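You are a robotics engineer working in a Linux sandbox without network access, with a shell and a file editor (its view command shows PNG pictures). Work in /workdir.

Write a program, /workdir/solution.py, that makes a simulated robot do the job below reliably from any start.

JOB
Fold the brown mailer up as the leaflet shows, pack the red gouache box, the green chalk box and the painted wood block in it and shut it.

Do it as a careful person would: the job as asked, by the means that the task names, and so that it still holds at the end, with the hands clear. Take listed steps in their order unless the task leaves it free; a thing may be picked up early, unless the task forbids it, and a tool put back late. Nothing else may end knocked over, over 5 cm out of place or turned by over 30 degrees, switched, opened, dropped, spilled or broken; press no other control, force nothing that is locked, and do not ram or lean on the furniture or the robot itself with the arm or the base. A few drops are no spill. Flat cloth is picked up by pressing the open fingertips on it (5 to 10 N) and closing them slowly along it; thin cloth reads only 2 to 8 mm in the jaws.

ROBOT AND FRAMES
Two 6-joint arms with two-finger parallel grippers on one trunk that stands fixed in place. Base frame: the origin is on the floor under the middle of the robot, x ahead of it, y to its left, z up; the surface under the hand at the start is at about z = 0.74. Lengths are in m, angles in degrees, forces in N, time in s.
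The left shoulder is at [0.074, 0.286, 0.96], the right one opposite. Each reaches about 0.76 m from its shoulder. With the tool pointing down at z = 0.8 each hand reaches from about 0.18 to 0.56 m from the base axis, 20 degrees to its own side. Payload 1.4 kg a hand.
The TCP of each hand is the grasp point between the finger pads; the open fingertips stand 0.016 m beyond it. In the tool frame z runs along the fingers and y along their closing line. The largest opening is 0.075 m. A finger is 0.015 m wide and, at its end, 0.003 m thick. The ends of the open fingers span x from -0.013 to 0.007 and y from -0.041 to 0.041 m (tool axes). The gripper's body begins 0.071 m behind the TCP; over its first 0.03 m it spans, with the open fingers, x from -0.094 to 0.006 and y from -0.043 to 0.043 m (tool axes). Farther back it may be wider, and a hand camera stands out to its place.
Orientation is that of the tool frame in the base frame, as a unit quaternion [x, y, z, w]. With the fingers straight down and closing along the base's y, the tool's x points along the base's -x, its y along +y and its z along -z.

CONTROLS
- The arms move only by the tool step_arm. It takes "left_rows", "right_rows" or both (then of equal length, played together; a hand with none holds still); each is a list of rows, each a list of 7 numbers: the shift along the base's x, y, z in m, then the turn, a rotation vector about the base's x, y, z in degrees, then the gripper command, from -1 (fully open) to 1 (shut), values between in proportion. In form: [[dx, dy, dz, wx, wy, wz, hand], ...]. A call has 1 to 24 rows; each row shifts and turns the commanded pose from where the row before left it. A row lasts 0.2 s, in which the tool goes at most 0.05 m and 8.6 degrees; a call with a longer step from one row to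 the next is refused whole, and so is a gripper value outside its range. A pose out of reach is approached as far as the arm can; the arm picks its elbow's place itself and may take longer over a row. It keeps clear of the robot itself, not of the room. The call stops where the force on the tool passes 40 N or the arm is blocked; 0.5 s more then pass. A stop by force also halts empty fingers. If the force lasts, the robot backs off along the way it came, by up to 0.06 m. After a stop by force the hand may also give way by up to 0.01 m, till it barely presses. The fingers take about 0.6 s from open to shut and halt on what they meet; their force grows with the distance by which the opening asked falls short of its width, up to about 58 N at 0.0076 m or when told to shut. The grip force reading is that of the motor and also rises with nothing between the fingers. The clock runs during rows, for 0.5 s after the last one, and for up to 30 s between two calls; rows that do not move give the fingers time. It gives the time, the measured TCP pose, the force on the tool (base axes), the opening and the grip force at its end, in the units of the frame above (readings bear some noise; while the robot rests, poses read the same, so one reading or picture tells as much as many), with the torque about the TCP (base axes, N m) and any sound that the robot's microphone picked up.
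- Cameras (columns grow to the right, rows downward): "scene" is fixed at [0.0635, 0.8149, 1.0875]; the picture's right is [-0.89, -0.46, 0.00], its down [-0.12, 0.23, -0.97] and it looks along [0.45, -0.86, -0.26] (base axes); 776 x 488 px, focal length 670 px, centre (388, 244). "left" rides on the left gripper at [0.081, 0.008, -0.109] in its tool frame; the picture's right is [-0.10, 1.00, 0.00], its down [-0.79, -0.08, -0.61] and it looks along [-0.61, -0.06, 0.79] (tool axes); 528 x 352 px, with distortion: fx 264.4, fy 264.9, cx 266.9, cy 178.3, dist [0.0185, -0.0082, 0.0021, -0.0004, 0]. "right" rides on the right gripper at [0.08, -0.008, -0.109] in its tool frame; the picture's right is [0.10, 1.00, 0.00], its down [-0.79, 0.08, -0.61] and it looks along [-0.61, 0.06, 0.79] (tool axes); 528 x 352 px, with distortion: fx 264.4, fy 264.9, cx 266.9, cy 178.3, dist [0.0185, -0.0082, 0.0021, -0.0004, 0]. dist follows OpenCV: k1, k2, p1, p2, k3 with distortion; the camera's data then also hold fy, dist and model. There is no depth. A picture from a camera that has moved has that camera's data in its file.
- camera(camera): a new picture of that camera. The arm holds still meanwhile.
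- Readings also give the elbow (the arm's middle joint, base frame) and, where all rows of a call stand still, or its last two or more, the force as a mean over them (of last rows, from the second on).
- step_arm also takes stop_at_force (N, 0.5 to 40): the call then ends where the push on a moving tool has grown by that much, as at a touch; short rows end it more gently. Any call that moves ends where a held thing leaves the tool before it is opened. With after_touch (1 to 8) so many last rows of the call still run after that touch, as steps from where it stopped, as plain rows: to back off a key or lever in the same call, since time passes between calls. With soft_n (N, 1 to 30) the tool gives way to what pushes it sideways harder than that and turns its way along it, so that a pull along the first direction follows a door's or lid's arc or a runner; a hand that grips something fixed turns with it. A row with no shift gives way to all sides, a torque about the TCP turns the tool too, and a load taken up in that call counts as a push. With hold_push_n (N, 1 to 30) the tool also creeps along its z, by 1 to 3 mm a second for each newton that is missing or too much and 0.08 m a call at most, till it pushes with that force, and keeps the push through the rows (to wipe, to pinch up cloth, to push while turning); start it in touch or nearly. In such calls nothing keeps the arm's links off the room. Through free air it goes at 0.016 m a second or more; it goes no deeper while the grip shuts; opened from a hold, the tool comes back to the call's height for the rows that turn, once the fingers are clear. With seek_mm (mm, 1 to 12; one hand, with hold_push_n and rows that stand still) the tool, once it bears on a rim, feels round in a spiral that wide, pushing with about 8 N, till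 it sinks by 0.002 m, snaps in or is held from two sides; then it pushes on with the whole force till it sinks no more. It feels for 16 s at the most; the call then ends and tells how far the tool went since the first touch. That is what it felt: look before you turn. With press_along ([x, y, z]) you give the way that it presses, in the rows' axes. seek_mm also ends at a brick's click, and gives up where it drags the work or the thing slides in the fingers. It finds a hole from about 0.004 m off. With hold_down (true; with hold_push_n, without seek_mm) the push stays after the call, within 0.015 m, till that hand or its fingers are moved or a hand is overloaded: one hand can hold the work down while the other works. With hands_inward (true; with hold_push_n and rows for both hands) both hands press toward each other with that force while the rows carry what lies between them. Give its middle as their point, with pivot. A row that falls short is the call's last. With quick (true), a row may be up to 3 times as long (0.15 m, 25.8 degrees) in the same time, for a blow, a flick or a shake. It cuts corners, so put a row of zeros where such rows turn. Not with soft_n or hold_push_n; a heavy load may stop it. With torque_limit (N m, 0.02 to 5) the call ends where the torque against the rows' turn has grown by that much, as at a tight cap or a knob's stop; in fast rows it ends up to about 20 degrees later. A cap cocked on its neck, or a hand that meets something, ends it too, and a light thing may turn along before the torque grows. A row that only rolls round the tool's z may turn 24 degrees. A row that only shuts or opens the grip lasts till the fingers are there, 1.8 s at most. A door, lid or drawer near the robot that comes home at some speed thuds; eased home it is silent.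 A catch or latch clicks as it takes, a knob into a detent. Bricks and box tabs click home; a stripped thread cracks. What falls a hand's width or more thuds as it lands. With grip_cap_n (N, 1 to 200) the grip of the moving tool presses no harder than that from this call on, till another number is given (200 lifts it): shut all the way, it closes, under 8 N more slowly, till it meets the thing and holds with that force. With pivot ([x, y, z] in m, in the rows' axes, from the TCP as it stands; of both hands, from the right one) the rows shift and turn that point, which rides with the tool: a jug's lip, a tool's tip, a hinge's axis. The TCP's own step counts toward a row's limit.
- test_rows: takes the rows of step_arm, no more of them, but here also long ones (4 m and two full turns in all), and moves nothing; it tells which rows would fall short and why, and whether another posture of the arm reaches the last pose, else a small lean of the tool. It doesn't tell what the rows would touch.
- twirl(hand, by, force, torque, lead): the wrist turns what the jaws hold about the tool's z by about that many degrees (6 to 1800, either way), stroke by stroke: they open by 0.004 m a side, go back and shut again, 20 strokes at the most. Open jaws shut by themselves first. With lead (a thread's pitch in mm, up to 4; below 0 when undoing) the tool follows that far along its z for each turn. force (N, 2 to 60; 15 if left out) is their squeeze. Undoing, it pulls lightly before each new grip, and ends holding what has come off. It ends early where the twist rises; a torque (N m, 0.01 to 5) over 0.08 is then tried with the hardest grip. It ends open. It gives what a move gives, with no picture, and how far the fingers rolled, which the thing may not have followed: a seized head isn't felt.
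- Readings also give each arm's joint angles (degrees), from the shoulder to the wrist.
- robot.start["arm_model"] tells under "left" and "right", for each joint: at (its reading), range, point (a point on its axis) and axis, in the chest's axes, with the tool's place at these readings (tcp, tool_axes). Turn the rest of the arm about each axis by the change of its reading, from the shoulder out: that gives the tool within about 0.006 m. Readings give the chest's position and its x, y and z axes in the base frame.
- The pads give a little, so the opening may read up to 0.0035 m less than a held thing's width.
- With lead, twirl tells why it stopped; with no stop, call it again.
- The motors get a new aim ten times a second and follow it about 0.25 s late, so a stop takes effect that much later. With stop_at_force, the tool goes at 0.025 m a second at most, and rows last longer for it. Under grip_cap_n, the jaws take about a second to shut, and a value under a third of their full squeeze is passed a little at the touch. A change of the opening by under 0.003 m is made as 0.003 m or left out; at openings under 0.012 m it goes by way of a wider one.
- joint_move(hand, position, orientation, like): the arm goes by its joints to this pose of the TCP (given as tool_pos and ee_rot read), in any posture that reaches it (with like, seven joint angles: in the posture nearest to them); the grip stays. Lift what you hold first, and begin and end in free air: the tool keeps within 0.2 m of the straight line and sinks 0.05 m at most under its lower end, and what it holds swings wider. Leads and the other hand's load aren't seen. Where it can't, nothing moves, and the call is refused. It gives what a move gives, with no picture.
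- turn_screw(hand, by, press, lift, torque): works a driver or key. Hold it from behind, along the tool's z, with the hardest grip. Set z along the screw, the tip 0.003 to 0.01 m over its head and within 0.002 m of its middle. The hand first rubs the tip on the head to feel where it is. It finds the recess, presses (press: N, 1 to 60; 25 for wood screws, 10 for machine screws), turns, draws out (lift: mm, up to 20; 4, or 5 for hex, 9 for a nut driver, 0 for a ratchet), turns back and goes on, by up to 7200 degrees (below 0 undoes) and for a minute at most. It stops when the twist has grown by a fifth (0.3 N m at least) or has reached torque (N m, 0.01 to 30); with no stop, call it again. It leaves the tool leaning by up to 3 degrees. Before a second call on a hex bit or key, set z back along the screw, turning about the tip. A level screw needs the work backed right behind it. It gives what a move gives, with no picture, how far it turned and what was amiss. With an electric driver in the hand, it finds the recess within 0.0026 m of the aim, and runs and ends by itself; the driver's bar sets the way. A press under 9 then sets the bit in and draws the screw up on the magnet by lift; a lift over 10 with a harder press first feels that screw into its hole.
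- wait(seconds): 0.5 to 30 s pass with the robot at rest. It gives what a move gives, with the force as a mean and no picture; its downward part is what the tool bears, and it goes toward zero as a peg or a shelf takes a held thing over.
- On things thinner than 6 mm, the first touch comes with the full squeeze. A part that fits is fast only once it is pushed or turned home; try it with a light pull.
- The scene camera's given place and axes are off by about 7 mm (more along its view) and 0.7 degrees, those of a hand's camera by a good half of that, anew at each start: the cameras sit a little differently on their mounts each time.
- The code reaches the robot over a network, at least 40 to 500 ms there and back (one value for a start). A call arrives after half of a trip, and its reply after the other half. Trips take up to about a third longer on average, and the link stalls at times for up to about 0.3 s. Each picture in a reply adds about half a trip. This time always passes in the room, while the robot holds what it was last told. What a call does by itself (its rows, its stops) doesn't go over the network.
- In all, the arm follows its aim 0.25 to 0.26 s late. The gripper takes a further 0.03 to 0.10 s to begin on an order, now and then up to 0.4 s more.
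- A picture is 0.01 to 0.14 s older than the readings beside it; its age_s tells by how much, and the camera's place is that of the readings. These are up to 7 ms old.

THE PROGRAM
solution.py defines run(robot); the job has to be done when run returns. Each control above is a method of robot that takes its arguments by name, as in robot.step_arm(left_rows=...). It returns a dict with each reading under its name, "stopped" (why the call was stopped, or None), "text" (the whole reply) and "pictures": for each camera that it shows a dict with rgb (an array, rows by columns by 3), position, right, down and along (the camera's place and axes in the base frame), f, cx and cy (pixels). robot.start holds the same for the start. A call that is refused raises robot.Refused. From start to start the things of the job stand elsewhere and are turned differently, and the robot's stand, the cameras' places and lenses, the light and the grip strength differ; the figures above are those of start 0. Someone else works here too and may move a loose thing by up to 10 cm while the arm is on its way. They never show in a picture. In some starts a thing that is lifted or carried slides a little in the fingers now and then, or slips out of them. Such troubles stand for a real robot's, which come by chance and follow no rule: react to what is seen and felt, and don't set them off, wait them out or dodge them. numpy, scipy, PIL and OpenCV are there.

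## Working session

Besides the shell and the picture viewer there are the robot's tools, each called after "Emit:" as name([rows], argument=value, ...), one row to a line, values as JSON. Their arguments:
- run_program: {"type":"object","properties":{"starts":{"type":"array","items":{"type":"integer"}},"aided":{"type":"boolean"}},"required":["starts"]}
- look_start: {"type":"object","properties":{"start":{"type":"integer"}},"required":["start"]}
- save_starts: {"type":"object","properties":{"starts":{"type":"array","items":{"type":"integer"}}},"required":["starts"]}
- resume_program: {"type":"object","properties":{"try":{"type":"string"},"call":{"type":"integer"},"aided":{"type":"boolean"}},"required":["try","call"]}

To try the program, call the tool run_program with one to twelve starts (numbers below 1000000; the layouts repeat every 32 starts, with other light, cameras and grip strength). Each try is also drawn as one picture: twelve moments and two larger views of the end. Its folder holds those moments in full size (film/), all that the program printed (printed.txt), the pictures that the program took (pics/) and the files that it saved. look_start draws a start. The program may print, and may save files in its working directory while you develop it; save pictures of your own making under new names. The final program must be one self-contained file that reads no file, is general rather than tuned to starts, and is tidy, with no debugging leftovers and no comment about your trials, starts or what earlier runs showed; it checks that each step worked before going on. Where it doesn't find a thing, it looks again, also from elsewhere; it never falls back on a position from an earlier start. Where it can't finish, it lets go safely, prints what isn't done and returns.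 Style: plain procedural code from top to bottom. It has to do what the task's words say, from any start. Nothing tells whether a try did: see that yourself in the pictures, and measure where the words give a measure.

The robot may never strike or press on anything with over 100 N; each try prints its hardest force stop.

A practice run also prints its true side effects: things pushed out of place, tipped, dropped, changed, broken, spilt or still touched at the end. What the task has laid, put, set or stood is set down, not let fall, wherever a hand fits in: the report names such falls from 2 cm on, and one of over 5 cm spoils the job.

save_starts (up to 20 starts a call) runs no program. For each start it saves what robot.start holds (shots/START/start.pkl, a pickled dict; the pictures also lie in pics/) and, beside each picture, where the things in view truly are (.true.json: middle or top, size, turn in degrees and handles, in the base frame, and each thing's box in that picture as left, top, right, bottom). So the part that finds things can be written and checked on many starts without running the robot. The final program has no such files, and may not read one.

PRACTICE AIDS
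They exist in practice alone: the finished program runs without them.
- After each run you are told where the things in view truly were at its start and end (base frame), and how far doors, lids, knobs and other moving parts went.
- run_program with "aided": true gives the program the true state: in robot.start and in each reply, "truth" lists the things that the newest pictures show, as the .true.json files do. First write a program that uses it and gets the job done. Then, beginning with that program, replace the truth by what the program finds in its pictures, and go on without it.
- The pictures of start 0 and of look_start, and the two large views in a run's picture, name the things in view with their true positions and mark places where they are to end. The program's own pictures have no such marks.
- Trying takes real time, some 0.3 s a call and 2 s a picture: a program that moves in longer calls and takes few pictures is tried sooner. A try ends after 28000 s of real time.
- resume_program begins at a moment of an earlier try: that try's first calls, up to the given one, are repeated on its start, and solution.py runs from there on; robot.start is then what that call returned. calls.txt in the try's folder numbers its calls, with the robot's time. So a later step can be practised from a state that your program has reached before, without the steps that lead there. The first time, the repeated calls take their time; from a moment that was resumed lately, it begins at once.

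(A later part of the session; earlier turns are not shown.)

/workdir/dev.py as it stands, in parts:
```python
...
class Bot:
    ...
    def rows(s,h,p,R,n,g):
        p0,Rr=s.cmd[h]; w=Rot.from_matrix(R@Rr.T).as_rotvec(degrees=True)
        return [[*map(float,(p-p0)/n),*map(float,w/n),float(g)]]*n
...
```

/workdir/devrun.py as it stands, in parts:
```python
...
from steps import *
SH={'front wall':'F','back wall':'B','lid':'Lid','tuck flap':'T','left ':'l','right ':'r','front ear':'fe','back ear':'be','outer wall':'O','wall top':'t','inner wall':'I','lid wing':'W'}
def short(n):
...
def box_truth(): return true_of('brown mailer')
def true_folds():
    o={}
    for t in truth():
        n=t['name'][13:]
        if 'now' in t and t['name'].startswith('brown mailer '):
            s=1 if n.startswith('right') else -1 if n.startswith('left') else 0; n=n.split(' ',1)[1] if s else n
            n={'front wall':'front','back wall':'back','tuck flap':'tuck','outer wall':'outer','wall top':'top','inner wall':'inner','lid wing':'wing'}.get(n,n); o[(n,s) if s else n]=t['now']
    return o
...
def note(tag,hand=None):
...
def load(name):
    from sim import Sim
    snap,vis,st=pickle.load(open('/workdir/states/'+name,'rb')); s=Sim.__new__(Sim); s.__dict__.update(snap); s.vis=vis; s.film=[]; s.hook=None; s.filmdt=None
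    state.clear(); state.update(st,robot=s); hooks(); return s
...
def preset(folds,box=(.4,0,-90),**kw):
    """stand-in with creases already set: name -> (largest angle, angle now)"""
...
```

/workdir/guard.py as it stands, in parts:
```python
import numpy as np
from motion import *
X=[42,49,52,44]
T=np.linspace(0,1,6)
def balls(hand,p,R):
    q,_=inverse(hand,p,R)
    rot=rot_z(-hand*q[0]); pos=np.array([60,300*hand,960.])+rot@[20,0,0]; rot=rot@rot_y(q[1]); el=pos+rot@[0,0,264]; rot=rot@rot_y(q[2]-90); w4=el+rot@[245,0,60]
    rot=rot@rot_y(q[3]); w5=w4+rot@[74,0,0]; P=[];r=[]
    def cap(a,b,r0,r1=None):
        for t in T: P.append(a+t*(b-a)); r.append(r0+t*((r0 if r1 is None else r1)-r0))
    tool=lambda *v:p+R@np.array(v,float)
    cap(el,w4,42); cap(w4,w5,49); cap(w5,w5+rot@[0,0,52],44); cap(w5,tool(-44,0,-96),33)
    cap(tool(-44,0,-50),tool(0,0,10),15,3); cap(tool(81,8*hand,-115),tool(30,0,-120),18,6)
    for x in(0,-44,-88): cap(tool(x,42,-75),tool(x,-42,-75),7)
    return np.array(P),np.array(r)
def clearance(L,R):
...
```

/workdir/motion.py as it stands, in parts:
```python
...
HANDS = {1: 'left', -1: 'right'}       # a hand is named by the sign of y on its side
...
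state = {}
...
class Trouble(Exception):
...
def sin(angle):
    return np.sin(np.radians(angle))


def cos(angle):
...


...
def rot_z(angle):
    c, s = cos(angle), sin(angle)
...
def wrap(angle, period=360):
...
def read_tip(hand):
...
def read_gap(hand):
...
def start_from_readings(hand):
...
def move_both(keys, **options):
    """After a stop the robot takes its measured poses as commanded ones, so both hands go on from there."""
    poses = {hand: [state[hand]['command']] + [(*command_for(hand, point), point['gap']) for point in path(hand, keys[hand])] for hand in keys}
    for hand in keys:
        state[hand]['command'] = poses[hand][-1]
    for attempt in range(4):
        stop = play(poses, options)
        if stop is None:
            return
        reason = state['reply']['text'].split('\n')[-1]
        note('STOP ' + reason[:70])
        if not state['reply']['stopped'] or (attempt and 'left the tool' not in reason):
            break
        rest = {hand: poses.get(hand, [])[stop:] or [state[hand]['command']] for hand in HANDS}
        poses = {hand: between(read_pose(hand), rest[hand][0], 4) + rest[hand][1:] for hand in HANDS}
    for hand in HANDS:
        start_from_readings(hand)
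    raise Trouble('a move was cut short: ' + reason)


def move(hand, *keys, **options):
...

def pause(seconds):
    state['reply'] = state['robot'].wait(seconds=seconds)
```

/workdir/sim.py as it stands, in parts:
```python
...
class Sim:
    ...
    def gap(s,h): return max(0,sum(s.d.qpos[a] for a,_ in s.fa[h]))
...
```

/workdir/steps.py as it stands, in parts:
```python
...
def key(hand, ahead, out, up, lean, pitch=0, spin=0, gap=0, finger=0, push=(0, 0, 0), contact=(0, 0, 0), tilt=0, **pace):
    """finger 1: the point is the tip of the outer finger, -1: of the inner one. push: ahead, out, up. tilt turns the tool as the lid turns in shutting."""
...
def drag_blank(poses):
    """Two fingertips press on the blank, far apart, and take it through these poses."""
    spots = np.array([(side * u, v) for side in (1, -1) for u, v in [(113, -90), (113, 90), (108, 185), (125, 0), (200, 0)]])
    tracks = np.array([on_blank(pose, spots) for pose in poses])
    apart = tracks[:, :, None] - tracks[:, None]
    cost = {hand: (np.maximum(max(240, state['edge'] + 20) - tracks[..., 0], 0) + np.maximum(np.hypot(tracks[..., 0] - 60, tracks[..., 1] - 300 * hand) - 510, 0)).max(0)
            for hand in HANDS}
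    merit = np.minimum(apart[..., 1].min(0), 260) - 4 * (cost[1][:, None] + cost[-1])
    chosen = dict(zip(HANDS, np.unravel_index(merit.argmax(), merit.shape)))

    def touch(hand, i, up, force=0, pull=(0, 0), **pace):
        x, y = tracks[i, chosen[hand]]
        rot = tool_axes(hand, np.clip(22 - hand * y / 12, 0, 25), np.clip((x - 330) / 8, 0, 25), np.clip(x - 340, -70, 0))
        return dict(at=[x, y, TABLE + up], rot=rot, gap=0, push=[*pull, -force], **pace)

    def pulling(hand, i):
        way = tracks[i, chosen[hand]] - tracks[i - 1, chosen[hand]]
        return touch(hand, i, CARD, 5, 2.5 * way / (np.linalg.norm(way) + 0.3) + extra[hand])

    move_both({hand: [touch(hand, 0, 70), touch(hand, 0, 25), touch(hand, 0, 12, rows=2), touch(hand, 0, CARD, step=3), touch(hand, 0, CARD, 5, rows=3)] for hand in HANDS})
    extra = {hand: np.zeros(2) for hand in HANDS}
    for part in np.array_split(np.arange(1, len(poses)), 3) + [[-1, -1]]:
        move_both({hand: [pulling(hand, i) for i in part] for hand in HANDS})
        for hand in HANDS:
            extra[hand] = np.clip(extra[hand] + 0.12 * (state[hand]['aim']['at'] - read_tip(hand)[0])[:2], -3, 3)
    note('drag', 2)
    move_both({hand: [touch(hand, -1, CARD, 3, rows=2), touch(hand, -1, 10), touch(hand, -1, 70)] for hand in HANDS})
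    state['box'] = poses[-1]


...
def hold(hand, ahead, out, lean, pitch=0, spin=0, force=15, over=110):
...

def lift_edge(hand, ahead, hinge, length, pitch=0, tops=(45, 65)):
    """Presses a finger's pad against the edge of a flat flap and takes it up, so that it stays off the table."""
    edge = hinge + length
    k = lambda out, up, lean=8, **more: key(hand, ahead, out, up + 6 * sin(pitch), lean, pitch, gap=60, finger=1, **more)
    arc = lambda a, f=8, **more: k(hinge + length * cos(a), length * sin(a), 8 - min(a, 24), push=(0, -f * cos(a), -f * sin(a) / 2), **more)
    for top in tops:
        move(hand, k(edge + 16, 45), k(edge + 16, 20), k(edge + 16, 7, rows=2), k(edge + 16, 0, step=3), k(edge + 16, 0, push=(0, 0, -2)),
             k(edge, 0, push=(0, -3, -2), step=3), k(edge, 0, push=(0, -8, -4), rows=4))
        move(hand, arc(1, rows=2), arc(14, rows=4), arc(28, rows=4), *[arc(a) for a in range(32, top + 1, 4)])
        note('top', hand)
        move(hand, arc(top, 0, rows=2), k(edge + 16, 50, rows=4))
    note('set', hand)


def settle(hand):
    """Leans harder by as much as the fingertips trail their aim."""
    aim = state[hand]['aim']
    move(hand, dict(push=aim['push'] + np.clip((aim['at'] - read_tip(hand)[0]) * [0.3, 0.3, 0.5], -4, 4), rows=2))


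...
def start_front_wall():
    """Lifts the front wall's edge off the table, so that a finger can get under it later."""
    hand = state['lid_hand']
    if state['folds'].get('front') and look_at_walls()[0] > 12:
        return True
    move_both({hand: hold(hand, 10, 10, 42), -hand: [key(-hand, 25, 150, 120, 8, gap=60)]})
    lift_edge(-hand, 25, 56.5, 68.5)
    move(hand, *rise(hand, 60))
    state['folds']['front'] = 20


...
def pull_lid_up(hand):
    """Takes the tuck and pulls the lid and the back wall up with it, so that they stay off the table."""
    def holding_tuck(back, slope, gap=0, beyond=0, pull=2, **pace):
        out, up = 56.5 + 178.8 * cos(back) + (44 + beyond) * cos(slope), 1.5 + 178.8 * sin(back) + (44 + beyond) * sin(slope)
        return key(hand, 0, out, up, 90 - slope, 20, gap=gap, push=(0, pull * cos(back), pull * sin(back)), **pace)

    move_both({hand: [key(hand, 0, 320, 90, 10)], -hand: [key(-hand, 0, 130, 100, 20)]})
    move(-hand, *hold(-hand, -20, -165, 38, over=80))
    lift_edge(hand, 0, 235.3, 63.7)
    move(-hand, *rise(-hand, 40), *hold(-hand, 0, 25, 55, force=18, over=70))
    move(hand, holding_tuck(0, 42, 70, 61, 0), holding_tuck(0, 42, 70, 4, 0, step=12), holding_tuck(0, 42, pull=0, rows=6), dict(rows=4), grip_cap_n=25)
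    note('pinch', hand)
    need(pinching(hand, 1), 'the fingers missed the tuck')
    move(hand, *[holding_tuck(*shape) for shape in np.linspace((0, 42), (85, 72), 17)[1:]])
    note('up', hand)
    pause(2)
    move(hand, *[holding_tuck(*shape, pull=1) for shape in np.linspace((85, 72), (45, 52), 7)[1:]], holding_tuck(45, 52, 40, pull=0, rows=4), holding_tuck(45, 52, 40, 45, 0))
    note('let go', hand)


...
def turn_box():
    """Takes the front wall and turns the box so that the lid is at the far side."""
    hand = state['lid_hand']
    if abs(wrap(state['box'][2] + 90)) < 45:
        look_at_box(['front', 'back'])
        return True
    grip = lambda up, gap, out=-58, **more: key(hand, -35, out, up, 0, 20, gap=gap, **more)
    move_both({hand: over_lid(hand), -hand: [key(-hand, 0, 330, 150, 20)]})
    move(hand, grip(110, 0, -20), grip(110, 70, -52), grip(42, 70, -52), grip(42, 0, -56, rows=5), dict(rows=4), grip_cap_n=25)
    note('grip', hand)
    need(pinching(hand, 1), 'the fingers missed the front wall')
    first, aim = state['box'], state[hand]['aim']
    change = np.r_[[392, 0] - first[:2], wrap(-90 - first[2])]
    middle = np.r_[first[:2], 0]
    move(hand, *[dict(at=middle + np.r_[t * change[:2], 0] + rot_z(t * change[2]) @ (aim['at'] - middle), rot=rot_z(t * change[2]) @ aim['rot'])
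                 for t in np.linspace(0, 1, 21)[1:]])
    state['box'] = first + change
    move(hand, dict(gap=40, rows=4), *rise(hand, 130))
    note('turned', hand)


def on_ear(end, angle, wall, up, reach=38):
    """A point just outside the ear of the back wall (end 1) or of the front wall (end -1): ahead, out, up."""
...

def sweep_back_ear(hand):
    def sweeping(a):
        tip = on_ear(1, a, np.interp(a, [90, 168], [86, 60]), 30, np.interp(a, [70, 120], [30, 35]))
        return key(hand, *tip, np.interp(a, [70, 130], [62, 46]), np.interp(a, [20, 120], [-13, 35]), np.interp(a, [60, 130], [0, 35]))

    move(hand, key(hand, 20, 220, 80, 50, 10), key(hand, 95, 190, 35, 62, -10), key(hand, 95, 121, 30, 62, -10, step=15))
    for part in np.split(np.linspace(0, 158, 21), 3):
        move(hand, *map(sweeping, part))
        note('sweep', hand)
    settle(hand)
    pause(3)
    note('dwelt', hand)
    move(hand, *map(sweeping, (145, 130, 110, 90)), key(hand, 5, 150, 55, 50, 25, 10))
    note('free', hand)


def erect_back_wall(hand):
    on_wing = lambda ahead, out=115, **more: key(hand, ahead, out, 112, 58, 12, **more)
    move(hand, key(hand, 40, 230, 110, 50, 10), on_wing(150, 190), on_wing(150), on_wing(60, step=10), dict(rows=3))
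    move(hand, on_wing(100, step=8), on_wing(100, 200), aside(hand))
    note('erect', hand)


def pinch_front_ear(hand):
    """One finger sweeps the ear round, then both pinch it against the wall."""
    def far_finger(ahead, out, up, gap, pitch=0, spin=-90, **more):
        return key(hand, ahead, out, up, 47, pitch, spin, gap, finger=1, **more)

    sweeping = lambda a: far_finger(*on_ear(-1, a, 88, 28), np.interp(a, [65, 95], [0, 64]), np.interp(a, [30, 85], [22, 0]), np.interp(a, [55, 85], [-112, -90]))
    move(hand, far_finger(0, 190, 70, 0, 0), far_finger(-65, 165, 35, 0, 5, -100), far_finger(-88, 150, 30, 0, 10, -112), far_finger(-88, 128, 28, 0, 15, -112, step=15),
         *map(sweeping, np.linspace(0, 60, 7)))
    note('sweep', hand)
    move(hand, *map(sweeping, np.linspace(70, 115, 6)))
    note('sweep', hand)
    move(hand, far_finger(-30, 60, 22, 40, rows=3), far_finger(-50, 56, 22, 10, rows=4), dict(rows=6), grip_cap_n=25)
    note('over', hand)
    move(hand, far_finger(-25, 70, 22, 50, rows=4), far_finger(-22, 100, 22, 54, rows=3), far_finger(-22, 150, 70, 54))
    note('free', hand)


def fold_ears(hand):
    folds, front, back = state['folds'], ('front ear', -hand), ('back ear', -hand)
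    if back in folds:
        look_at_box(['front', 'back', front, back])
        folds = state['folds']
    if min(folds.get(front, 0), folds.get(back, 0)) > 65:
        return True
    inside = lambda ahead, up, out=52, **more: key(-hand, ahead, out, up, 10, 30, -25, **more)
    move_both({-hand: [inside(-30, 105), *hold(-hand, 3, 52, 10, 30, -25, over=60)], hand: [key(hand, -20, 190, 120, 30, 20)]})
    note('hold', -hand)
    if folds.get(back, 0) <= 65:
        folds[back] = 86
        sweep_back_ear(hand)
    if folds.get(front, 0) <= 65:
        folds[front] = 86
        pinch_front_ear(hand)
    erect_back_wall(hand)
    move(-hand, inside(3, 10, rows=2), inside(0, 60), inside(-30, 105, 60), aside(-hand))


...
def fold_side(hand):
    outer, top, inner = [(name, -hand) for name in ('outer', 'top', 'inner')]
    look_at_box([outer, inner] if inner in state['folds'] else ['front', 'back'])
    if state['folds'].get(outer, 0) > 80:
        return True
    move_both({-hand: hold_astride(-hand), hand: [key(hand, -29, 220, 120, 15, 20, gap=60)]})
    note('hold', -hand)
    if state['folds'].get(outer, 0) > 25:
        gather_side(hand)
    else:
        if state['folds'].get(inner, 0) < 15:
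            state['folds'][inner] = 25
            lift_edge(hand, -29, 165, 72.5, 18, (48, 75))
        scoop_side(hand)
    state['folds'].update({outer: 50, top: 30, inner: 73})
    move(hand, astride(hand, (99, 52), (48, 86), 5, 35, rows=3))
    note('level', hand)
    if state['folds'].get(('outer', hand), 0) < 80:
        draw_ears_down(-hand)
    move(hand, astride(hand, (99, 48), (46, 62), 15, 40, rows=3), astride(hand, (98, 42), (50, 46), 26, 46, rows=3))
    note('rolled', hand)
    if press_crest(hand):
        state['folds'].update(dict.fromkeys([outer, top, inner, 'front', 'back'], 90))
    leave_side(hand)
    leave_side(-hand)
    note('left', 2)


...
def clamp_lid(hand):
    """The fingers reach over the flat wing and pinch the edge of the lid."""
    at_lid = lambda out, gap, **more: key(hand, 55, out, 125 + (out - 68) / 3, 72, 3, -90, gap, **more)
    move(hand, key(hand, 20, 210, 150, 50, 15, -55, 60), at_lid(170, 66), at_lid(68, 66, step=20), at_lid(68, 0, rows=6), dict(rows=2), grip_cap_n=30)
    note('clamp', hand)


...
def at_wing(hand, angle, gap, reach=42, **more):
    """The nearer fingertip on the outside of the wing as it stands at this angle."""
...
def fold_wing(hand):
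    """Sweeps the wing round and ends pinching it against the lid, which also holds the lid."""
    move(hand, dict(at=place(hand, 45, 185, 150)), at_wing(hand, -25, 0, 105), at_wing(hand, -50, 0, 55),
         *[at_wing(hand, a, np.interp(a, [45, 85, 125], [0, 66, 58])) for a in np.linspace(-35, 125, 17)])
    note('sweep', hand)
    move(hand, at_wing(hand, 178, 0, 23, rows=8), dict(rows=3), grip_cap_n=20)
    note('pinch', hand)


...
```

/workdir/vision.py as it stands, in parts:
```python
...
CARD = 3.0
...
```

```bash
cd /workdir
ls states | tr '\n' ' ' | cut -c1-900; cat t13.py; grep -n "cap\|def step_arm" sim.py | cut -c1-220; grep -n "rest\b\|anchor" sim.py | cut -c1-240
```

```text
avg.npy back be box cal2.pkl cal9.pkl d15_back d15_box d15_cleared d15_ears+1 d15_ears-1 d15_edge d15_failed d15_front d15_gre d15_pai d15_red d15_side+1 d15_side-1 d15_survey d15_turn d23_back d23_box d23_cleared d23_ears+1 d23_ears-1 d23_edge d23_failed d23_flaps d23_front d23_gre d23_pai d23_red d23_shut d23_side+1 d23_side-1 d23_survey d23_turn d4_cleared d4_failed d4_survey d9_back d9_box d9_cleared d9_ears+1 d9_ears-1 d9_edge d9_front d9_gre d9_pai d9_red d9_side+1 d9_side-1 d9_survey d9_turn ears ears79 ears86 front in in74 in78 in80 lifted lifted74 lifted78 lifted80 pinched s15a s15b s21a sides tuck turned walls wings 
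from devrun import *
import sys
s=load(sys.argv[1]); s.cards={(0,0):0}; SHOW[0]=4
try: whole(*sys.argv[2:4],tries=1)
except Trouble as e: print(e)
101:        s.lock={h:False for h in H}; s.sounds=[]; s.t=0; s.queue=[]; s.film=[]; s.filmdt=None; s.touch={}; s.peak=0; s.cap={h:58 for h in H}; s.F={h:np.zeros(3) for h in H}; s.ncalls=0; s.amin=np.zeros(len(s.cr)); s.
113:                f=np.clip(7600*(s.gs[h]-gap),-s.cap[h],58)+(20000*-gap if gap<0 else 0)
159:    def step_arm(s,left_rows=None,right_rows=None,grip_cap_n=None,stop_at_force=None):
162:            if grip_cap_n: s.cap[h]=min(58,grip_cap_n)
115:            th=d.qpos[s.ca]; r=getattr(s,'rest',0*th); s.amin=np.minimum(s.amin,th); s.amax=np.maximum(s.amax,th); y=np.radians(13); mx=np.maximum(s.amax,-s.amin)
120:            k=.84*M*np.interp(mx,[.5,1.2],[1.12,1])/np.maximum(.28,.531*mx+.147); s.rest=r; kf=.16*M/.02
121:            s.anchor=np.clip(getattr(s,'anchor',th),th-.02,th+.02); m.jnt_stiffness[s.cj]=k+kf; m.qpos_spring[s.ca]=(k*r+kf*s.anchor)/(k+kf); m.dof_frictionloss[s.cd]=0
```

```bash
cd /workdir; sed -n 104,185p sim.py | cut -c1-260
```

```text
    def ang(s): return dict(zip(s.cr,np.degrees(s.d.qpos[s.ca])))
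    def run(s,T,target=None):
        m,d=s.m,s.d; n=int(round(T/.005)); q0=dict(s.qc); f6=np.zeros(6)
        for i in range(n):
            if target: s.qc={h:q0[h]+(target[h]-q0[h])*(i+1)/n for h in H}
            s.queue.append((dict(s.qc),dict(s.g))); qc,g=s.queue[0] if len(s.queue)<30 else s.queue.pop(0)
            for h in H:
                m.qpos_spring[s.qa[h]]=np.radians(qc[h]+s.off[h]); want=.0375*(1-g[h]) if g[h]<1 else -.008
                s.gs[h]+=np.clip(want-s.gs[h],-.000625,.000625); gap=sum(d.qpos[a] for a,_ in s.fa[h])
                f=np.clip(7600*(s.gs[h]-gap),-s.cap[h],58)+(20000*-gap if gap<0 else 0)
                for _,a in s.fa[h]: d.qfrc_applied[a]=f
            th=d.qpos[s.ca]; r=getattr(s,'rest',0*th); s.amin=np.minimum(s.amin,th); s.amax=np.maximum(s.amax,th); y=np.radians(13); mx=np.maximum(s.amax,-s.amin)
            sg=np.sign(th); A=np.abs(th); r=r*sg; slow=np.maximum(0,s.keep/.6*.57*A-.12); fast=np.maximum(0,s.keep/.6*.49*A-.11)
            r=np.where((slow>r)&(A>y),r+(slow-r)*.005/3.5,r); r=np.where(A>y,np.maximum(r,fast),r)*sg
            back=np.radians(31); r=np.where(r>0,np.minimum(r,np.maximum(th+back,0)),np.maximum(r,np.minimum(th-back,0))); m.qpos_spring[s.ca]=r
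            M=s.kc*np.array([PAN[c][4]*(1.35 if 'top' in c else 1) for c in s.cr])/1000
            k=.84*M*np.interp(mx,[.5,1.2],[1.12,1])/np.maximum(.28,.531*mx+.147); s.rest=r; kf=.16*M/.02
            s.anchor=np.clip(getattr(s,'anchor',th),th-.02,th+.02); m.jnt_stiffness[s.cj]=k+kf; m.qpos_spring[s.ca]=(k*r+kf*s.anchor)/(k+kf); m.dof_frictionloss[s.cd]=0
            for h in H:
                i0,i1,i2=[s.cr.index(h+x) for x in(' outer wall',' wall top',' inner wall')]; a=th[[i0,i1,i2]]
                tip=-69.1*np.cos(a[0])-6.9*np.cos(a[0]+a[1])-67*np.cos(a.sum()); z=69.1*np.sin(a[0])+6.9*np.sin(a[0]+a[1])+67*np.sin(a.sum())
                if not s.lock[h] and a.sum()>4.3 and tip<10.5 and z<5 and a[1]>1.25:
                    s.lock[h]=True; s.sounds.append('click, click')
                if s.lock[h]: m.qpos_spring[s.ca[[i0,i1,i2]]]=np.pi/2; m.jnt_stiffness[s.cj[[i0,i1,i2]]]=3; m.dof_damping[s.cd[[i0,i1,i2]]]=.02
            mujoco.mj_step(m,d,5); s.t+=.005
            if i%4==0:
                F={h:np.zeros(3) for h in H}
                for k in range(d.ncon):
                    c=d.contact[k]; a,b=s.gname[c.geom1],s.gname[c.geom2]
                    ra,rb=[x.split()[-1].startswith(('finger','body','camera','stalk','wrist','motor','fore')) for x in(a,b)]
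                    if getattr(s,'cards',0) and not(ra or rb) and 'table' not in(a,b):
                        mujoco.mj_contactForce(m,d,k,f6); s.cards[a,b]=max(s.cards.get((a,b),0),f6[0])
                    if ra or rb or 'leaflet' in(a,b) or 'platform' in(a,b):
                        mujoco.mj_contactForce(m,d,k,f6); f=c.frame.reshape(3,3).T@f6[:3]
                        if ra: F[a.split()[0]]-=f
                        if rb: F[b.split()[0]]+=f
                        key=(a,b) if ra else (b,a); s.touch[key]=max(s.touch.get(key,0),f6[0])
                s.F=F; s.peak=max(s.peak,*[np.linalg.norm(f) for f in F.values()])
            if s.filmdt and s.t>=len(s.film)*s.filmdt+s.film0: s.film.append((s.t,d.xpos.copy(),d.xmat.copy(),s.ang()))
    def record(s,dt): s.film=[]; s.filmdt=dt; s.film0=s.t
    def q(s,h): return np.degrees(s.d.qpos[s.qa[h]])-s.off[h]
    def gap(s,h): return max(0,sum(s.d.qpos[a] for a,_ in s.fa[h]))
    def truth(s):
        out=[]
        for n,b in[('brown mailer','base')]+[(n,n) for n in ITEMS]:
            b=s.d.body(b); R=b.xmat.reshape(3,3); out.append(dict(name=n,centre=b.xpos.tolist(),yaw=round(float(np.degrees(np.arctan2(R[1,0],R[0,0]))),1),tilt=round(float(np.degrees(np.arccos(min(1,R[2,2]))))),size=list(np.array(ITEMS.get(n,[(181,113,3)])[0])/
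        return out+[dict(name='brown mailer '+n,now=round(float(a),1)) for n,a in s.ang().items()]
    def reply(s,stopped=None,note=''):
        r=dict(stopped=stopped,time=round(s.t,1),pictures={},text='time: %.1f'%s.t+note+(''.join('\nsound: '+x for x in s.sounds))); s.sounds=[]
        for h in H:
            q=s.q(h); p,R=fk(h,q); r.update({h+'_tool_pos':np.round(p,4).tolist(),h+'_ee_rot':np.round(Rot.from_matrix(R).as_quat(),3).tolist(),h+'_contact_force':np.round(s.F[h],1).tolist(),h+'_finger_gap':round(s.gap(h),4),h+'_gripper_force':round(max(0,-s.d
        if s.aided: r['truth']=s.truth()
        s.ncalls+=1
        if s.hook: s.hook(s)
        return r
    def step_arm(s,left_rows=None,right_rows=None,grip_cap_n=None,stop_at_force=None):
        rows={h:v for h,v in zip(H,(left_rows,right_rows)) if v}; n=len(next(iter(rows.values()))); assert 1<=n<=24 and all(len(v)==n for v in rows.values())
        for h,v in rows.items():
            if grip_cap_n: s.cap[h]=min(58,grip_cap_n)
            for x in v:
                if np.linalg.norm(x[:3])>.05 or np.linalg.norm(x[3:6])>8.6 or abs(x[6])>1: raise Refused('row too long')
        s.run(.1); note=''
        for i in range(n):
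            tg=dict(s.qc)
            for h,v in rows.items():
                x=v[i]; c=(s.cmd[h][0]+x[:3],Rot.from_rotvec(x[3:6],degrees=True).as_matrix()@s.cmd[h][1]); q,mg=ik(h,*c)
                if mg<0: note+=f'\n{h} hand out of reach, approached as far as the arm can: row {i+1} {q}'; continue
                s.cmd[h]=c; tg[h]=q; s.g[h]=x[6]
            s.clear=min(getattr(s,'clear',999),guard.clearance(*[(1000*s.cmd[h][0],s.cmd[h][1]) for h in H]))
            s.run(.2,tg)
            if note: break
        s.run(.5); return s.reply(note=note)
    def wait(s,seconds): s.run(seconds); return s.reply()
    def camera(s,camera):
        s.run(.1); r=dict(stopped=None,text='taken',pictures={camera:s.picture(camera) if s.render else None}); s.ncalls+=1
        if s.aided: r['truth']=s.truth()
        return r
    def picture(s,c):
        dp,dR=s.mount[c]
        if c=='scene':
            cam=dict(s.scene); A=dR@np.array([cam['right'],cam['down'],cam['along']]).T; p=cam['position']+dp; size=(776,488); skip=()
        else:
```

```bash
cd /workdir; python3 - <<'E'
import re
s=open('sim.py').read()
s=s.replace("s.gs[h]+=np.clip(want-s.gs[h],-.000625,.000625)","s.gs[h]+=np.clip(want-s.gs[h],-.000625 if s.cap[h]>57 or getattr(s,'still',0) or s.gs[h]<s.gap(h)-.0005 else -.00011,.000625)")
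s=s.replace("""                s.cmd[h]=c; tg[h]=q; s.g[h]=x[6]
""","""                s.still=max(s.still,abs(s.g[h]-x[6])*.3*(not np.abs(x[:6]).max()>1e-7)); s.cmd[h]=c; tg[h]=q; s.g[h]=x[6]
""").replace("            tg=dict(s.qc)\n","            tg=dict(s.qc); s.still=0\n").replace("            s.run(.2,tg)\n","            s.run(.2+s.still,tg); s.still=0\n")
open('sim.py','w').write(s)

s=open('motion.py').read()
s=s.replace('''    """After a stop the robot takes its measured poses as commanded ones, so both hands go on from there."""
''','''    """A cap on the grip slows the fingers, so it is lifted unless they hold something.
    After a stop the robot takes its measured poses as commanded ones, so both hands go on from there."""
    if not any(state[hand]['aim']['gap'] == 0 and read_gap(hand) > 1.5 for hand in keys):
        options.setdefault('grip_cap_n', 200)
''')
s=s.replace('''def pause(seconds):''','''def shut(hand, force):
    move(hand, dict(gap=0), dict(rows=3), grip_cap_n=force)


def pause(seconds):''')
open('motion.py','w').write(s)

s=open('steps.py').read()
a=s.index('def lift_edge'); b=s.index('def settle')
s=s[:a]+'''def trailing(hand):
    """How far the fingertips are from their aim: ahead, out, up."""
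    return (read_tip(hand)[0] - state[hand]['aim']['at']) @ rot_z(wrap(state['box'][2], 90)) * [1, hand, 1]


def lift_edge(hand, ahead, hinge, length, pitch=0, top=68):
    """Presses a finger's pad against the edge of a flat flap and takes it up, so that it stays off the table."""
    edge = hinge + length
    k = lambda out, up, lean=10, **more: key(hand, ahead, out, up + 6 * sin(pitch), lean, pitch, gap=60, finger=1, **more)

    def arc(a, force=12, **pace):
        return k(hinge + length * cos(a), length * sin(a) + min(floor, 0), 10 - min(a, 26), push=(0, -force * cos(a), -force * sin(a) / 2), **pace)

    for _ in range(4):
        move(hand, k(edge + 16, 45), k(edge + 16, 20), k(edge + 16, 7, rows=2), k(edge + 16, 0, step=3), k(edge + 16, 0, push=(0, 0, -7), rows=3),
             k(edge, 0, push=(0, -6, -7), step=3), k(edge, 0, push=(0, -12, -6), rows=4))
        note('press', hand)
        floor = trailing(hand)[2]
        if trailing(hand)[1] > -16:
            move(hand, arc(1, rows=4), arc(14, rows=8), arc(28, rows=4))
        if trailing(hand)[1] > -20:
            move(hand, *[arc(a, np.interp(a, [28, 60], [12, 8])) for a in range(32, top + 1, 4)])
        note('top', hand)
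        lifted = np.linalg.norm(trailing(hand)) < 20
        move(hand, dict(push=np.zeros(3), rows=3), k(edge + 16, 50, rows=4))
        if lifted:
            return
    raise Trouble('the edge of a flap could not be lifted')


'''+s[b:]
s=s.replace("lift_edge(hand, -29, 165, 72.5, 18, (48, 75))","lift_edge(hand, -29, 165, 72.5, 18, 76)")
s=s.replace("hold(hand, 10, 10, 42), -hand","hold(hand, 10, 10, 42, force=20), -hand").replace("hold(-hand, -20, -165, 38, over=80)","hold(-hand, -20, -165, 38, force=20, over=80)")
s=s.replace("""holding_tuck(0, 42, 70, 4, 0, step=12), holding_tuck(0, 42, pull=0, rows=6), dict(rows=4), grip_cap_n=25)
""","""holding_tuck(0, 42, 70, 4, 0, step=12), holding_tuck(0, 42, 10, pull=0, rows=6))
    shut(hand, 25)
""")
s=s.replace("""grip(42, 70, -52), grip(42, 0, -56, rows=5), dict(rows=4), grip_cap_n=25)
""","""grip(42, 70, -52), grip(42, 10, -56, rows=5))
    shut(hand, 25)
""")
s=s.replace("""at_lid(68, 66, step=20), at_lid(68, 0, rows=6), dict(rows=2), grip_cap_n=30)
""","""at_lid(68, 66, step=20), at_lid(68, 10, rows=6))
    shut(hand, 30)
""")
s=s.replace("""    move(hand, at_wing(hand, 178, 0, 23, rows=8), dict(rows=3), grip_cap_n=20)
""","""    move(hand, at_wing(hand, 178, 0, 23, rows=8), dict(rows=3))
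""")
s=s.replace("far_finger(-50, 56, 22, 10, rows=4), dict(rows=6), grip_cap_n=25)","far_finger(-50, 56, 22, 10, rows=4), dict(rows=6))")
s=s.replace("touch(hand, i, CARD, 5, 2.5 * way","touch(hand, i, CARD, 8, 3.5 * way").replace("touch(hand, 0, CARD, 5, rows=3)","touch(hand, 0, CARD, 8, rows=3)")
open('steps.py','w').write(s)
E
cat > t20.py <<'E'
from devrun import *
import sys
def run(state_name,err,fn,quiet=True):
    s=load(state_name); s.cards={(0,0):0}; SHOW[0]=1; s.render=False
    for h in HANDS: state[h]['offsets']=s.off[HANDS[h]].copy(); state[h]['shift']=np.array([0,0,err[2]*1.]); start_from_readings(h)
    state['box']=box_truth()+[err[0],err[1],0]; print('err',err,{k:true_folds()[k] for k in('front','back')})
    try: fn(s)
    except Trouble as e: print(e)
    return s
if __name__=='__main__':
    for err in eval(sys.argv[1]): run('d15_box',err,lambda s:fold_ears(int(sys.argv[2])))
E
time python3 t20.py "[(0,0,0)]" 1 | cut -c1-200
```

```text
err (0, 0, 0) {'front': 86.7, 'back': 81.2}
129 247 hold   r e(4,3,3) w4 F(-4,2,26) g0 F=87 B=81 Lid=2 T=5 rbe=-3 rfe=-2 lbe=-2 lfe=-2  {rf1|base 14 rf-1|base 14} <>
131 252 sweep  l e(3,2,4) w3 F(0,0,0) g0 B=87 lbe=46 margin-8  {lf1|lbe 1 lf-1|lbe 1 rf-1|Lid 1} <>
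132 254 sweep  l e(0,1,3) w3 F(-1,1,1) g0 B=83 lbe=102  {lf1|lbe 1 rf-1|Lid 2} <>
133 256 sweep  l e(4,2,5) w3 F(0,1,1) g0 B=60 lbe=153  {} <>
135 260 dwelt  l e(-10,2,-12) w7 F(0,0,0) g0 lbe=147  {lf1|lbe 2 lf-1|lbe 1} <>
136 263 free   l e(3,2,4) w3 F(0,0,0) g0 lbe=92  {lf1|lbe 1} <>
138 270 sweep  l e(-7,9,2) w5 F(-6,5,3) g0 F=94 B=62 lfe=36 box(2,1,0)  {lf1|lfe 6 lf-1|lfe 6} <lfe|lO 15>
139 272 sweep  l e(-16,40,3) w12 F(-13,26,28) g63 box(3,0,-1)  {lf1|lfe 34 lf-1|lfe 4 rf1|F 11} <lfe|lO 41>
140 276 over   l e(16,4,15) w6 F(0,0,1) g10 F=71 lfe=152 box(5,-3,-1) CLEAR43  {lf1|lfe 42 rf1|F 14 lf-1|lfe 29} <lfe|lO 41>
141 278 free   l e(7,1,7) w3 F(0,0,0) g54 F=55 lfe=92  {lf-1|lfe 2} <>
144 289 erect  l e(3,-1,4) w3 F(0,0,0) g0 B=87 lW=3 box(5,-2,-1)  {lf-1|lW 5 rf-1|Lid 2} <>
real	0m17.885s
user	0m17.644s
sys	0m0.176s
```

```bash
cd /workdir; cat > t20.py <<'E'
from devrun import *
import sys
def start(err,folds={'front wall':(137,79),'back wall':(139,67),'tuck flap':(70,8)},show=1,**kw):
    import io,contextlib
    with contextlib.redirect_stdout(io.StringIO()):
        s=preset(folds,box=(.392,0,-90),**kw)
        for n in('front wall','back wall'): s.rest[s.cr.index(n)]=np.radians(64.5)
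        pause(1); note('')
    s.cards={(0,0):0}; SHOW[0]=show
    for h in HANDS: state[h]['shift']=np.array([0,0,err[2]*1.])
    state['box']=box_truth()+[err[0],err[1],0]; state['folds']={'front':80,'back':70}; print('err',err,{k:true_folds()[k] for k in('front','back')}); return s
if __name__=='__main__':
    for err in eval(sys.argv[1]):
        s=start(err)
        try: fold_ears(int(sys.argv[2]))
        except Trouble as e: print(e)
E
time python3 t20.py "[(0,0,0),(5,0,0)]" 1 | cut -c8-200
```

```text
 0, 0) {'front': 79.0, 'back': 67.8}
 hold   r e(0,1,3) w0 F(-6,2,31) g0  {rf1|base 16 rf-1|base 16} <>
 sweep  l e(0,0,2) w0 F(0,0,0) g0 B=86 lbe=52 margin-5  {} <>
 sweep  l e(-2,0,0) w0 F(0,1,1) g0 B=81 lbe=103  {lf1|lbe 1} <>
 sweep  l e(2,0,2) w1 F(0,0,1) g0 B=58 lbe=151  {} <>
 dwelt  l e(-4,1,-6) w2 F(0,0,1) g0 lbe=150 box(2,1,0)  {lf1|lbe 1 lf-1|lbe 1} <>
 free   l e(2,2,2) w1 F(0,0,0) g0 lbe=93  {} <>
 sweep  l e(0,2,-2) w1 F(0,1,0) g0 F=84 lfe=59  {} <>
 sweep  l e(2,2,0) w1 F(0,1,0) g64 F=81 lfe=114 box(3,2,0)  {lf1|lfe 2} <>
 over   l e(3,0,0) w1 F(0,0,1) g10 F=88 lfe=171  {lf1|lfe 2 lf-1|F 2} <>
 free   l e(4,1,3) w1 F(0,0,0) g54 F=78 lfe=102  {lf1|lfe 1} <>
 erect  l e(0,-2,1) w0 F(0,0,0) g0 B=78 lW=3 box(4,3,0)  {lf-1|lW 2 rf-1|Lid 2} <>
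 0, 0) {'front': 79.0, 'back': 67.8}
 hold   r e(0,1,3) w0 F(-5,2,31) g0 box(-5,0,0)  {rf1|base 16 rf-1|base 16} <>
 sweep  l e(0,0,2) w0 F(0,0,0) g0 B=84 lbe=47 margin-6  {lf1|lbe 2 lf-1|lbe 1} <>
 sweep  l e(-2,0,0) w0 F(-1,1,1) g0 B=79 lbe=104  {lf1|lbe 1} <>
 sweep  l e(1,1,0) w0 F(0,1,1) g0 B=55 lbe=155  {} <>
 dwelt  l e(-1,-1,-1) w0 F(0,0,1) g0 box(-4,1,0)  {} <>
 free   l e(2,2,2) w1 F(0,0,0) g0 lbe=96  {} <>
 sweep  l e(0,2,-1) w1 F(0,0,0) g0 F=84 lfe=64  {lf-1|lfe 1 lf1|lfe 2} <>
 sweep  l e(2,1,0) w0 F(0,1,1) g64 F=80 lfe=112 box(-3,2,0)  {lf1|lfe 2} <>
 over   l e(0,1,-1) w0 F(0,0,0) g10 F=90 lfe=169  {lf1|lfe 3 lf-1|F 6} <>
 free   l e(4,1,3) w1 F(0,0,0) g54 F=79 lfe=101  {lf1|lfe 1 lf-1|F 1} <>
 erect  l e(0,-2,1) w0 F(0,0,0) g0 B=78 lW=3 box(-2,3,0)  {lf-1|lW 8 rf-1|Lid 1} <>
real	0m35.525s
user	0m35.576s
sys	0m0.096s
```

```bash
cd /workdir; grep -n "^def " steps_v1.py | tr '\n' ' ' | cut -c1-1200; echo; sed -n '/^def front_ear/,/^def /p' steps_v1.py | cut -c1-220; grep -h "lfe=\|rfe=" runs/040_start15/printed.txt runs/034_start15/printed.txt| cut -c1-120 | head -20; for n in 4 7 10; do sed -n '/== ears+1/,/look/p' runs/050_start$n/printed.txt | grep -E "sweep|over" | cut -c9-100; done
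```

```text
4:def place(hand, ahead, out, up): 10:def tool_axes(hand, lean, pitch=0, spin=0): 15:def key(hand, ahead, out, up, lean, pitch=0, spin=0, gap=0, finger=0, push=(0, 0, 0), contact=(0, 0, 0), tilt=0, **pace): 22:def rise(hand, up=150): 27:def look_with_both(x, y, out, up, lean, pitch, spin, gap=OPEN): 32:def survey(): 62:def room_ahead(): 69:def look_at_blank(guess): 81:def on_blank(pose, points): 85:def drag_blank(poses): 115:def turn_blank(): 138:def hold(hand, ahead, out, lean, pitch=0, spin=0, force=15, over=110): 143:def lift_edge(hand, ahead, hinge, length, pitch=0, tops=(45, 65)): 157:def settle(hand, times=2): 164:def on_wall(hand, angle, lean, reach=52, **more): 169:def overfold_wall(hand, first, lean, holder_away, angle=157): 183:def pinch_flap(hand, ahead, hinge, pitch): 188:def back_wall(hand): 218:def front_wall(hand): 227:def turn_box(hand, x=400, y=0): 243:def let_go(hand, gap=40, back=70): 248:def aside(hand): 252:def hold_base(hand): 256:def release_base(hand): 260:def on_ear(end, angle, wall, up, reach=38): 266:def back_ear(hand): 282:def erect_back(hand): 290:def front_ear(hand): 306:def ears(hand): 315:def at_side(hand, up, gap, **more): 319:def bearing(hand, ahea

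def front_ear(hand):
    def far_finger(ahead, out, up, gap, pitch=0, spin=-90, **more):
        return key(hand, ahead, out, up, 47, pitch, spin, gap, finger=1, **more)

    sweeping = lambda a: far_finger(*on_ear(-1, a, 88, 28), np.interp(a, [65, 95], [0, 64]), np.interp(a, [30, 85], [22, 0]), np.interp(a, [55, 85], [-112, -90]))
    move(hand, far_finger(0, 190, 70, 0, 0), far_finger(-65, 165, 35, 0, 5, -100), far_finger(-88, 150, 30, 0, 10, -112), far_finger(-88, 128, 28, 0, 15, -112, step=15),
         *map(sweeping, np.linspace(0, 60, 7)))
    note('sweep', hand)
    move(hand, *map(sweeping, np.linspace(70, 115, 6)))
    note('sweep', hand)
    move(hand, far_finger(-30, 60, 22, 40, rows=3), far_finger(-50, 56, 22, 10, rows=4), dict(rows=12), grip_cap_n=25)
    note('over', hand)
    move(hand, far_finger(-25, 70, 22, 50, rows=4), far_finger(-22, 100, 22, 54, rows=3), far_finger(-22, 150, 70, 54))
    note('free', hand)


def ears(hand):
156 330 full   lfe=85 rfe=84 lbe=82 box(-1,-4,0)
158 337 stroke r e(-1,0,2) w1 F(0,2,20) g3 rfe=87 rbe=87 F=83 B=90 box(3,-2,-2)
162 339 full   rfe=87 rbe=87 F=83 B=90 lfe=85 box(3,-2,-2)
173 362 full   rfe=88 rbe=88 lI=29 lt=6 F=83 B=90 lfe=85 box(4,-2,-2)
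175 370 in     l e(1,0,-1) w1 F(-1,0,2) g58 lfe=88 lbe=82 lI=84 lO=6
176 372 100    l e(2,-7,1) w2 F(-1,1,1) g52 lfe=83
177 373 140    l e(-1,-1,0) w1 F(-1,2,1) g40 lfe=67 lbe=80 lI=60
178 374 150    l e(2,0,1) w1 F(-3,1,2) g26 lbe=77 lfe=61
179 377 16N    l e(-5,7,-3) w4 F(-2,-1,21) g20 lbe=75 lfe=24
180 379 drag   l e(-9,12,-7) w4 F(-9,10,26) g35 lO=3 lbe=71 lfe=4
181 381 22     l e(-7,5,-7) w3 F(-1,-3,17) g21 lfe=3
182 384 shut   l e(-7,-4,-7) w2 F(0,-3,12) g0 lO=4 lfe=16
184 387 free   l e(6,2,0) w2 F(3,0,-1) g0 lfe=32
187 387 full   rfe=88 rbe=88 F=83 B=89 lI=59 lfe=32 lt=7 box(4,-2,-2)
124 258 sweep  l e(1,4,-4) w2 F(-2,2,2) g64 lfe=110 F=76
125 261 over   l e(2,2,-3) w1 F(1,0,-2) g10 lfe=168 F=90
126 263 free   l e(9,-2,4) w2 F(0,-1,-2) g53 F=77 lfe=85
139 303 sweep  r e(2,7,-5) w2 F(-1,3,1) g64 rfe=105
140 306 over   r e(3,4,-3) w2 F(1,1,0) g10 rfe=168 F=89
141 309 free   r e(8,-2,8) w2 F(-1,0,-1) g53 F=76 rfe=85
sweep  l e(-7,4,-3) w2 F(3,2,-2) g0 lbe=24 B=78 box(-3,3,1) margin-13
sweep  l e(-6,1,-4) w1 F(2,1,-1) g0 B=68
sweep  l e(2,3,-1) w2 F(-2,2,1) g0 lbe=15
sweep  l e(3,3,-1) w1 F(-2,1,1) g0 lfe=64 F=86
sweep  l e(1,2,-3) w1 F(2,1,-1) g64 lfe=35 F=78
over   l e(-4,3,-4) w2 F(1,1,-2) g8 lfe=17 F=87
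sweep  l e(-10,3,-4) w2 F(1,1,-1) g0 lbe=22 B=76 margin-9
sweep  l e(-9,0,-4) w2 F(1,0,-3) g0 B=71
sweep  l e(-1,2,-1) w2 F(-1,3,3) g0 lbe=19
sweep  l e(-7,3,-6) w2 F(-3,1,1) g0 lfe=50 F=88
sweep  l e(-2,1,-2) w1 F(0,1,0) g64 lfe=36 F=80
over   l e(-3,1,-2) w1 F(2,0,-1) g10 lfe=21 F=85
sweep  l e(-6,2,-4) w1 F(4,1,-2) g0 lbe=55 B=86 margin-4
sweep  l e(-5,5,-6) w1 F(1,1,-3) g0 lbe=94 B=78
sweep  l e(0,4,-3) w2 F(-3,2,3) g0 lbe=145 B=56
sweep  l e(-3,3,-4) w2 F(-2,1,1) g0 lfe=53 F=89
sweep  l e(-1,3,-4) w1 F(2,1,-1) g64 lfe=37 F=80
over   l e(-1,4,-4) w1 F(2,0,-2) g9 lfe=19 F=86
```

```bash
cd /workdir; python3 - <<'E'
s=open('steps.py').read()
a=s.index('def sweep_back_ear'); b=s.index('def erect_back_wall')
s=s[:a]+'''def sweep_back_ear(hand):
    """The push begins low and far out, where it folds the ear sooner than its wall."""
    def sweeping(a):
        tip = on_ear(1, a, np.interp(a, [90, 168], [84, 60]), np.interp(a, [55, 110], [19, 30]), np.interp(a, [30, 100], [42, 35]))
        return key(hand, *tip, np.interp(a, [70, 130], [58, 46]), np.interp(a, [20, 120], [-6, 35]), np.interp(a, [60, 130], [0, 35]))

    move(hand, key(hand, 20, 220, 80, 50, 10), key(hand, 92, 190, 35, 58, 0), key(hand, 90, 130, 21, 58, -3, step=15))
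    for part in np.split(np.linspace(0, 158, 24), 4):
        move(hand, *map(sweeping, part))
        note('sweep', hand)
    settle(hand)
    pause(3)
    note('dwelt', hand)
    move(hand, *map(sweeping, (145, 130, 110, 90)), key(hand, 5, 150, 55, 50, 25, 10))
    note('free', hand)


'''+s[b:]
a=s.index('def pinch_front_ear'); b=s.index('def fold_ears')
s=s[:a]+'''def pinch_front_ear(hand):
    """One finger sweeps the ear round, then both pinch it against the wall."""
    def far_finger(ahead, out, up, gap=64, pitch=0, spin=-90, **more):
        return key(hand, ahead, out, up, 49, pitch, spin, gap, finger=1, **more)

    def sweeping(a):
        return far_finger(*on_ear(-1, a, 82, 26, np.interp(a, [30, 80], [41, 35])), 64, np.interp(a, [40, 100], [22, 0]), np.interp(a, [60, 110], [-112, -90]))

    move(hand, far_finger(0, 200, 70), far_finger(-60, 185, 40, 64, 10, -105), far_finger(-85, 170, 30, 64, 20, -112), far_finger(-85, 131, 28, 64, 22, -112, step=15))
    for part in np.split(np.linspace(0, 115, 16), 8):
        move(hand, *map(sweeping, part))
        note('sweep', hand)
    move(hand, far_finger(-32, 60, 22, 40, rows=4), far_finger(-51, 56, 22, 10, rows=5), dict(rows=6))
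    note('over', hand)
    move(hand, far_finger(-25, 70, 22, 50, rows=5), far_finger(-22, 100, 22, 54, rows=3), far_finger(-22, 150, 70, 54))
    note('free', hand)


'''+s[b:]
open('steps.py','w').write(s)
E
time python3 t20.py "[(0,0,0)]" 1 | cut -c8-200
```

```text
 0, 0) {'front': 79.0, 'back': 67.8}
 hold   r e(0,1,3) w0 F(-6,2,31) g0  {rf1|base 16 rf-1|base 16} <>
 sweep  l e(0,1,1) w0 F(0,1,0) g0 lbe=42  {} <>
 sweep  l e(-3,0,-1) w0 F(-1,1,0) g0 lbe=79  {} <>
 sweep  l e(-4,0,-2) w1 F(-1,0,0) g0 B=58 lbe=112  {lf1|lbe 1} <>
 sweep  l e(-3,-2,0) w1 F(0,0,0) g0 B=46 lbe=143 box(1,1,0)  {} <>
 dwelt  l e(3,0,0) w1 F(0,0,1) g0 lbe=145  {} <>
 free   l e(2,2,2) w1 F(0,0,0) g0 B=50 lbe=89  {} <>
 sweep  l e(-36,52,9) w9 F(-35,48,136) g63 box(3,2,0) margin-4  {lf-1|table 173 lwrist|platform 200} <>
 sweep  l e(-47,53,8) w8 F(-50,60,113) g63 margin4  {lwrist|platform 36 lf-1|table 113} <>
 sweep  l e(-56,58,6) w8 F(-58,69,135) g62  {lf-1|table 135} <>
 sweep  l e(-59,66,-2) w14 F(-70,120,214) g63  {lf-1|table 214} <>
 sweep  l e(-58,72,-15) w24 F(-12,44,71) g64  {lf-1|table 213} <>
 sweep  l e(-57,79,-20) w26 F(-17,29,46) g63  {lf-1|table 72 lf1|table 50} <>
 sweep  l e(-55,88,-21) w29 F(-10,25,33) g63  {lf1|table 47} <>
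 sweep  l e(-53,96,-22) w30 F(-9,26,35) g63  {lf1|table 35} <>
 over   l e(-30,122,-19) w34 F(-6,32,50) g10 box(3,3,0)  {lf1|table 57} <>
 free   l e(5,1,4) w1 F(0,0,0) g54 F=66 lfe=13  {lf1|table 54 lf1|lfe 27} <>
 erect  l e(0,-2,1) w0 F(0,0,0) g0 lW=6 box(8,0,-3)  {lf1|lW 15 lf-1|lW 15} <>
real	0m18.640s
user	0m18.663s
sys	0m0.110s
```

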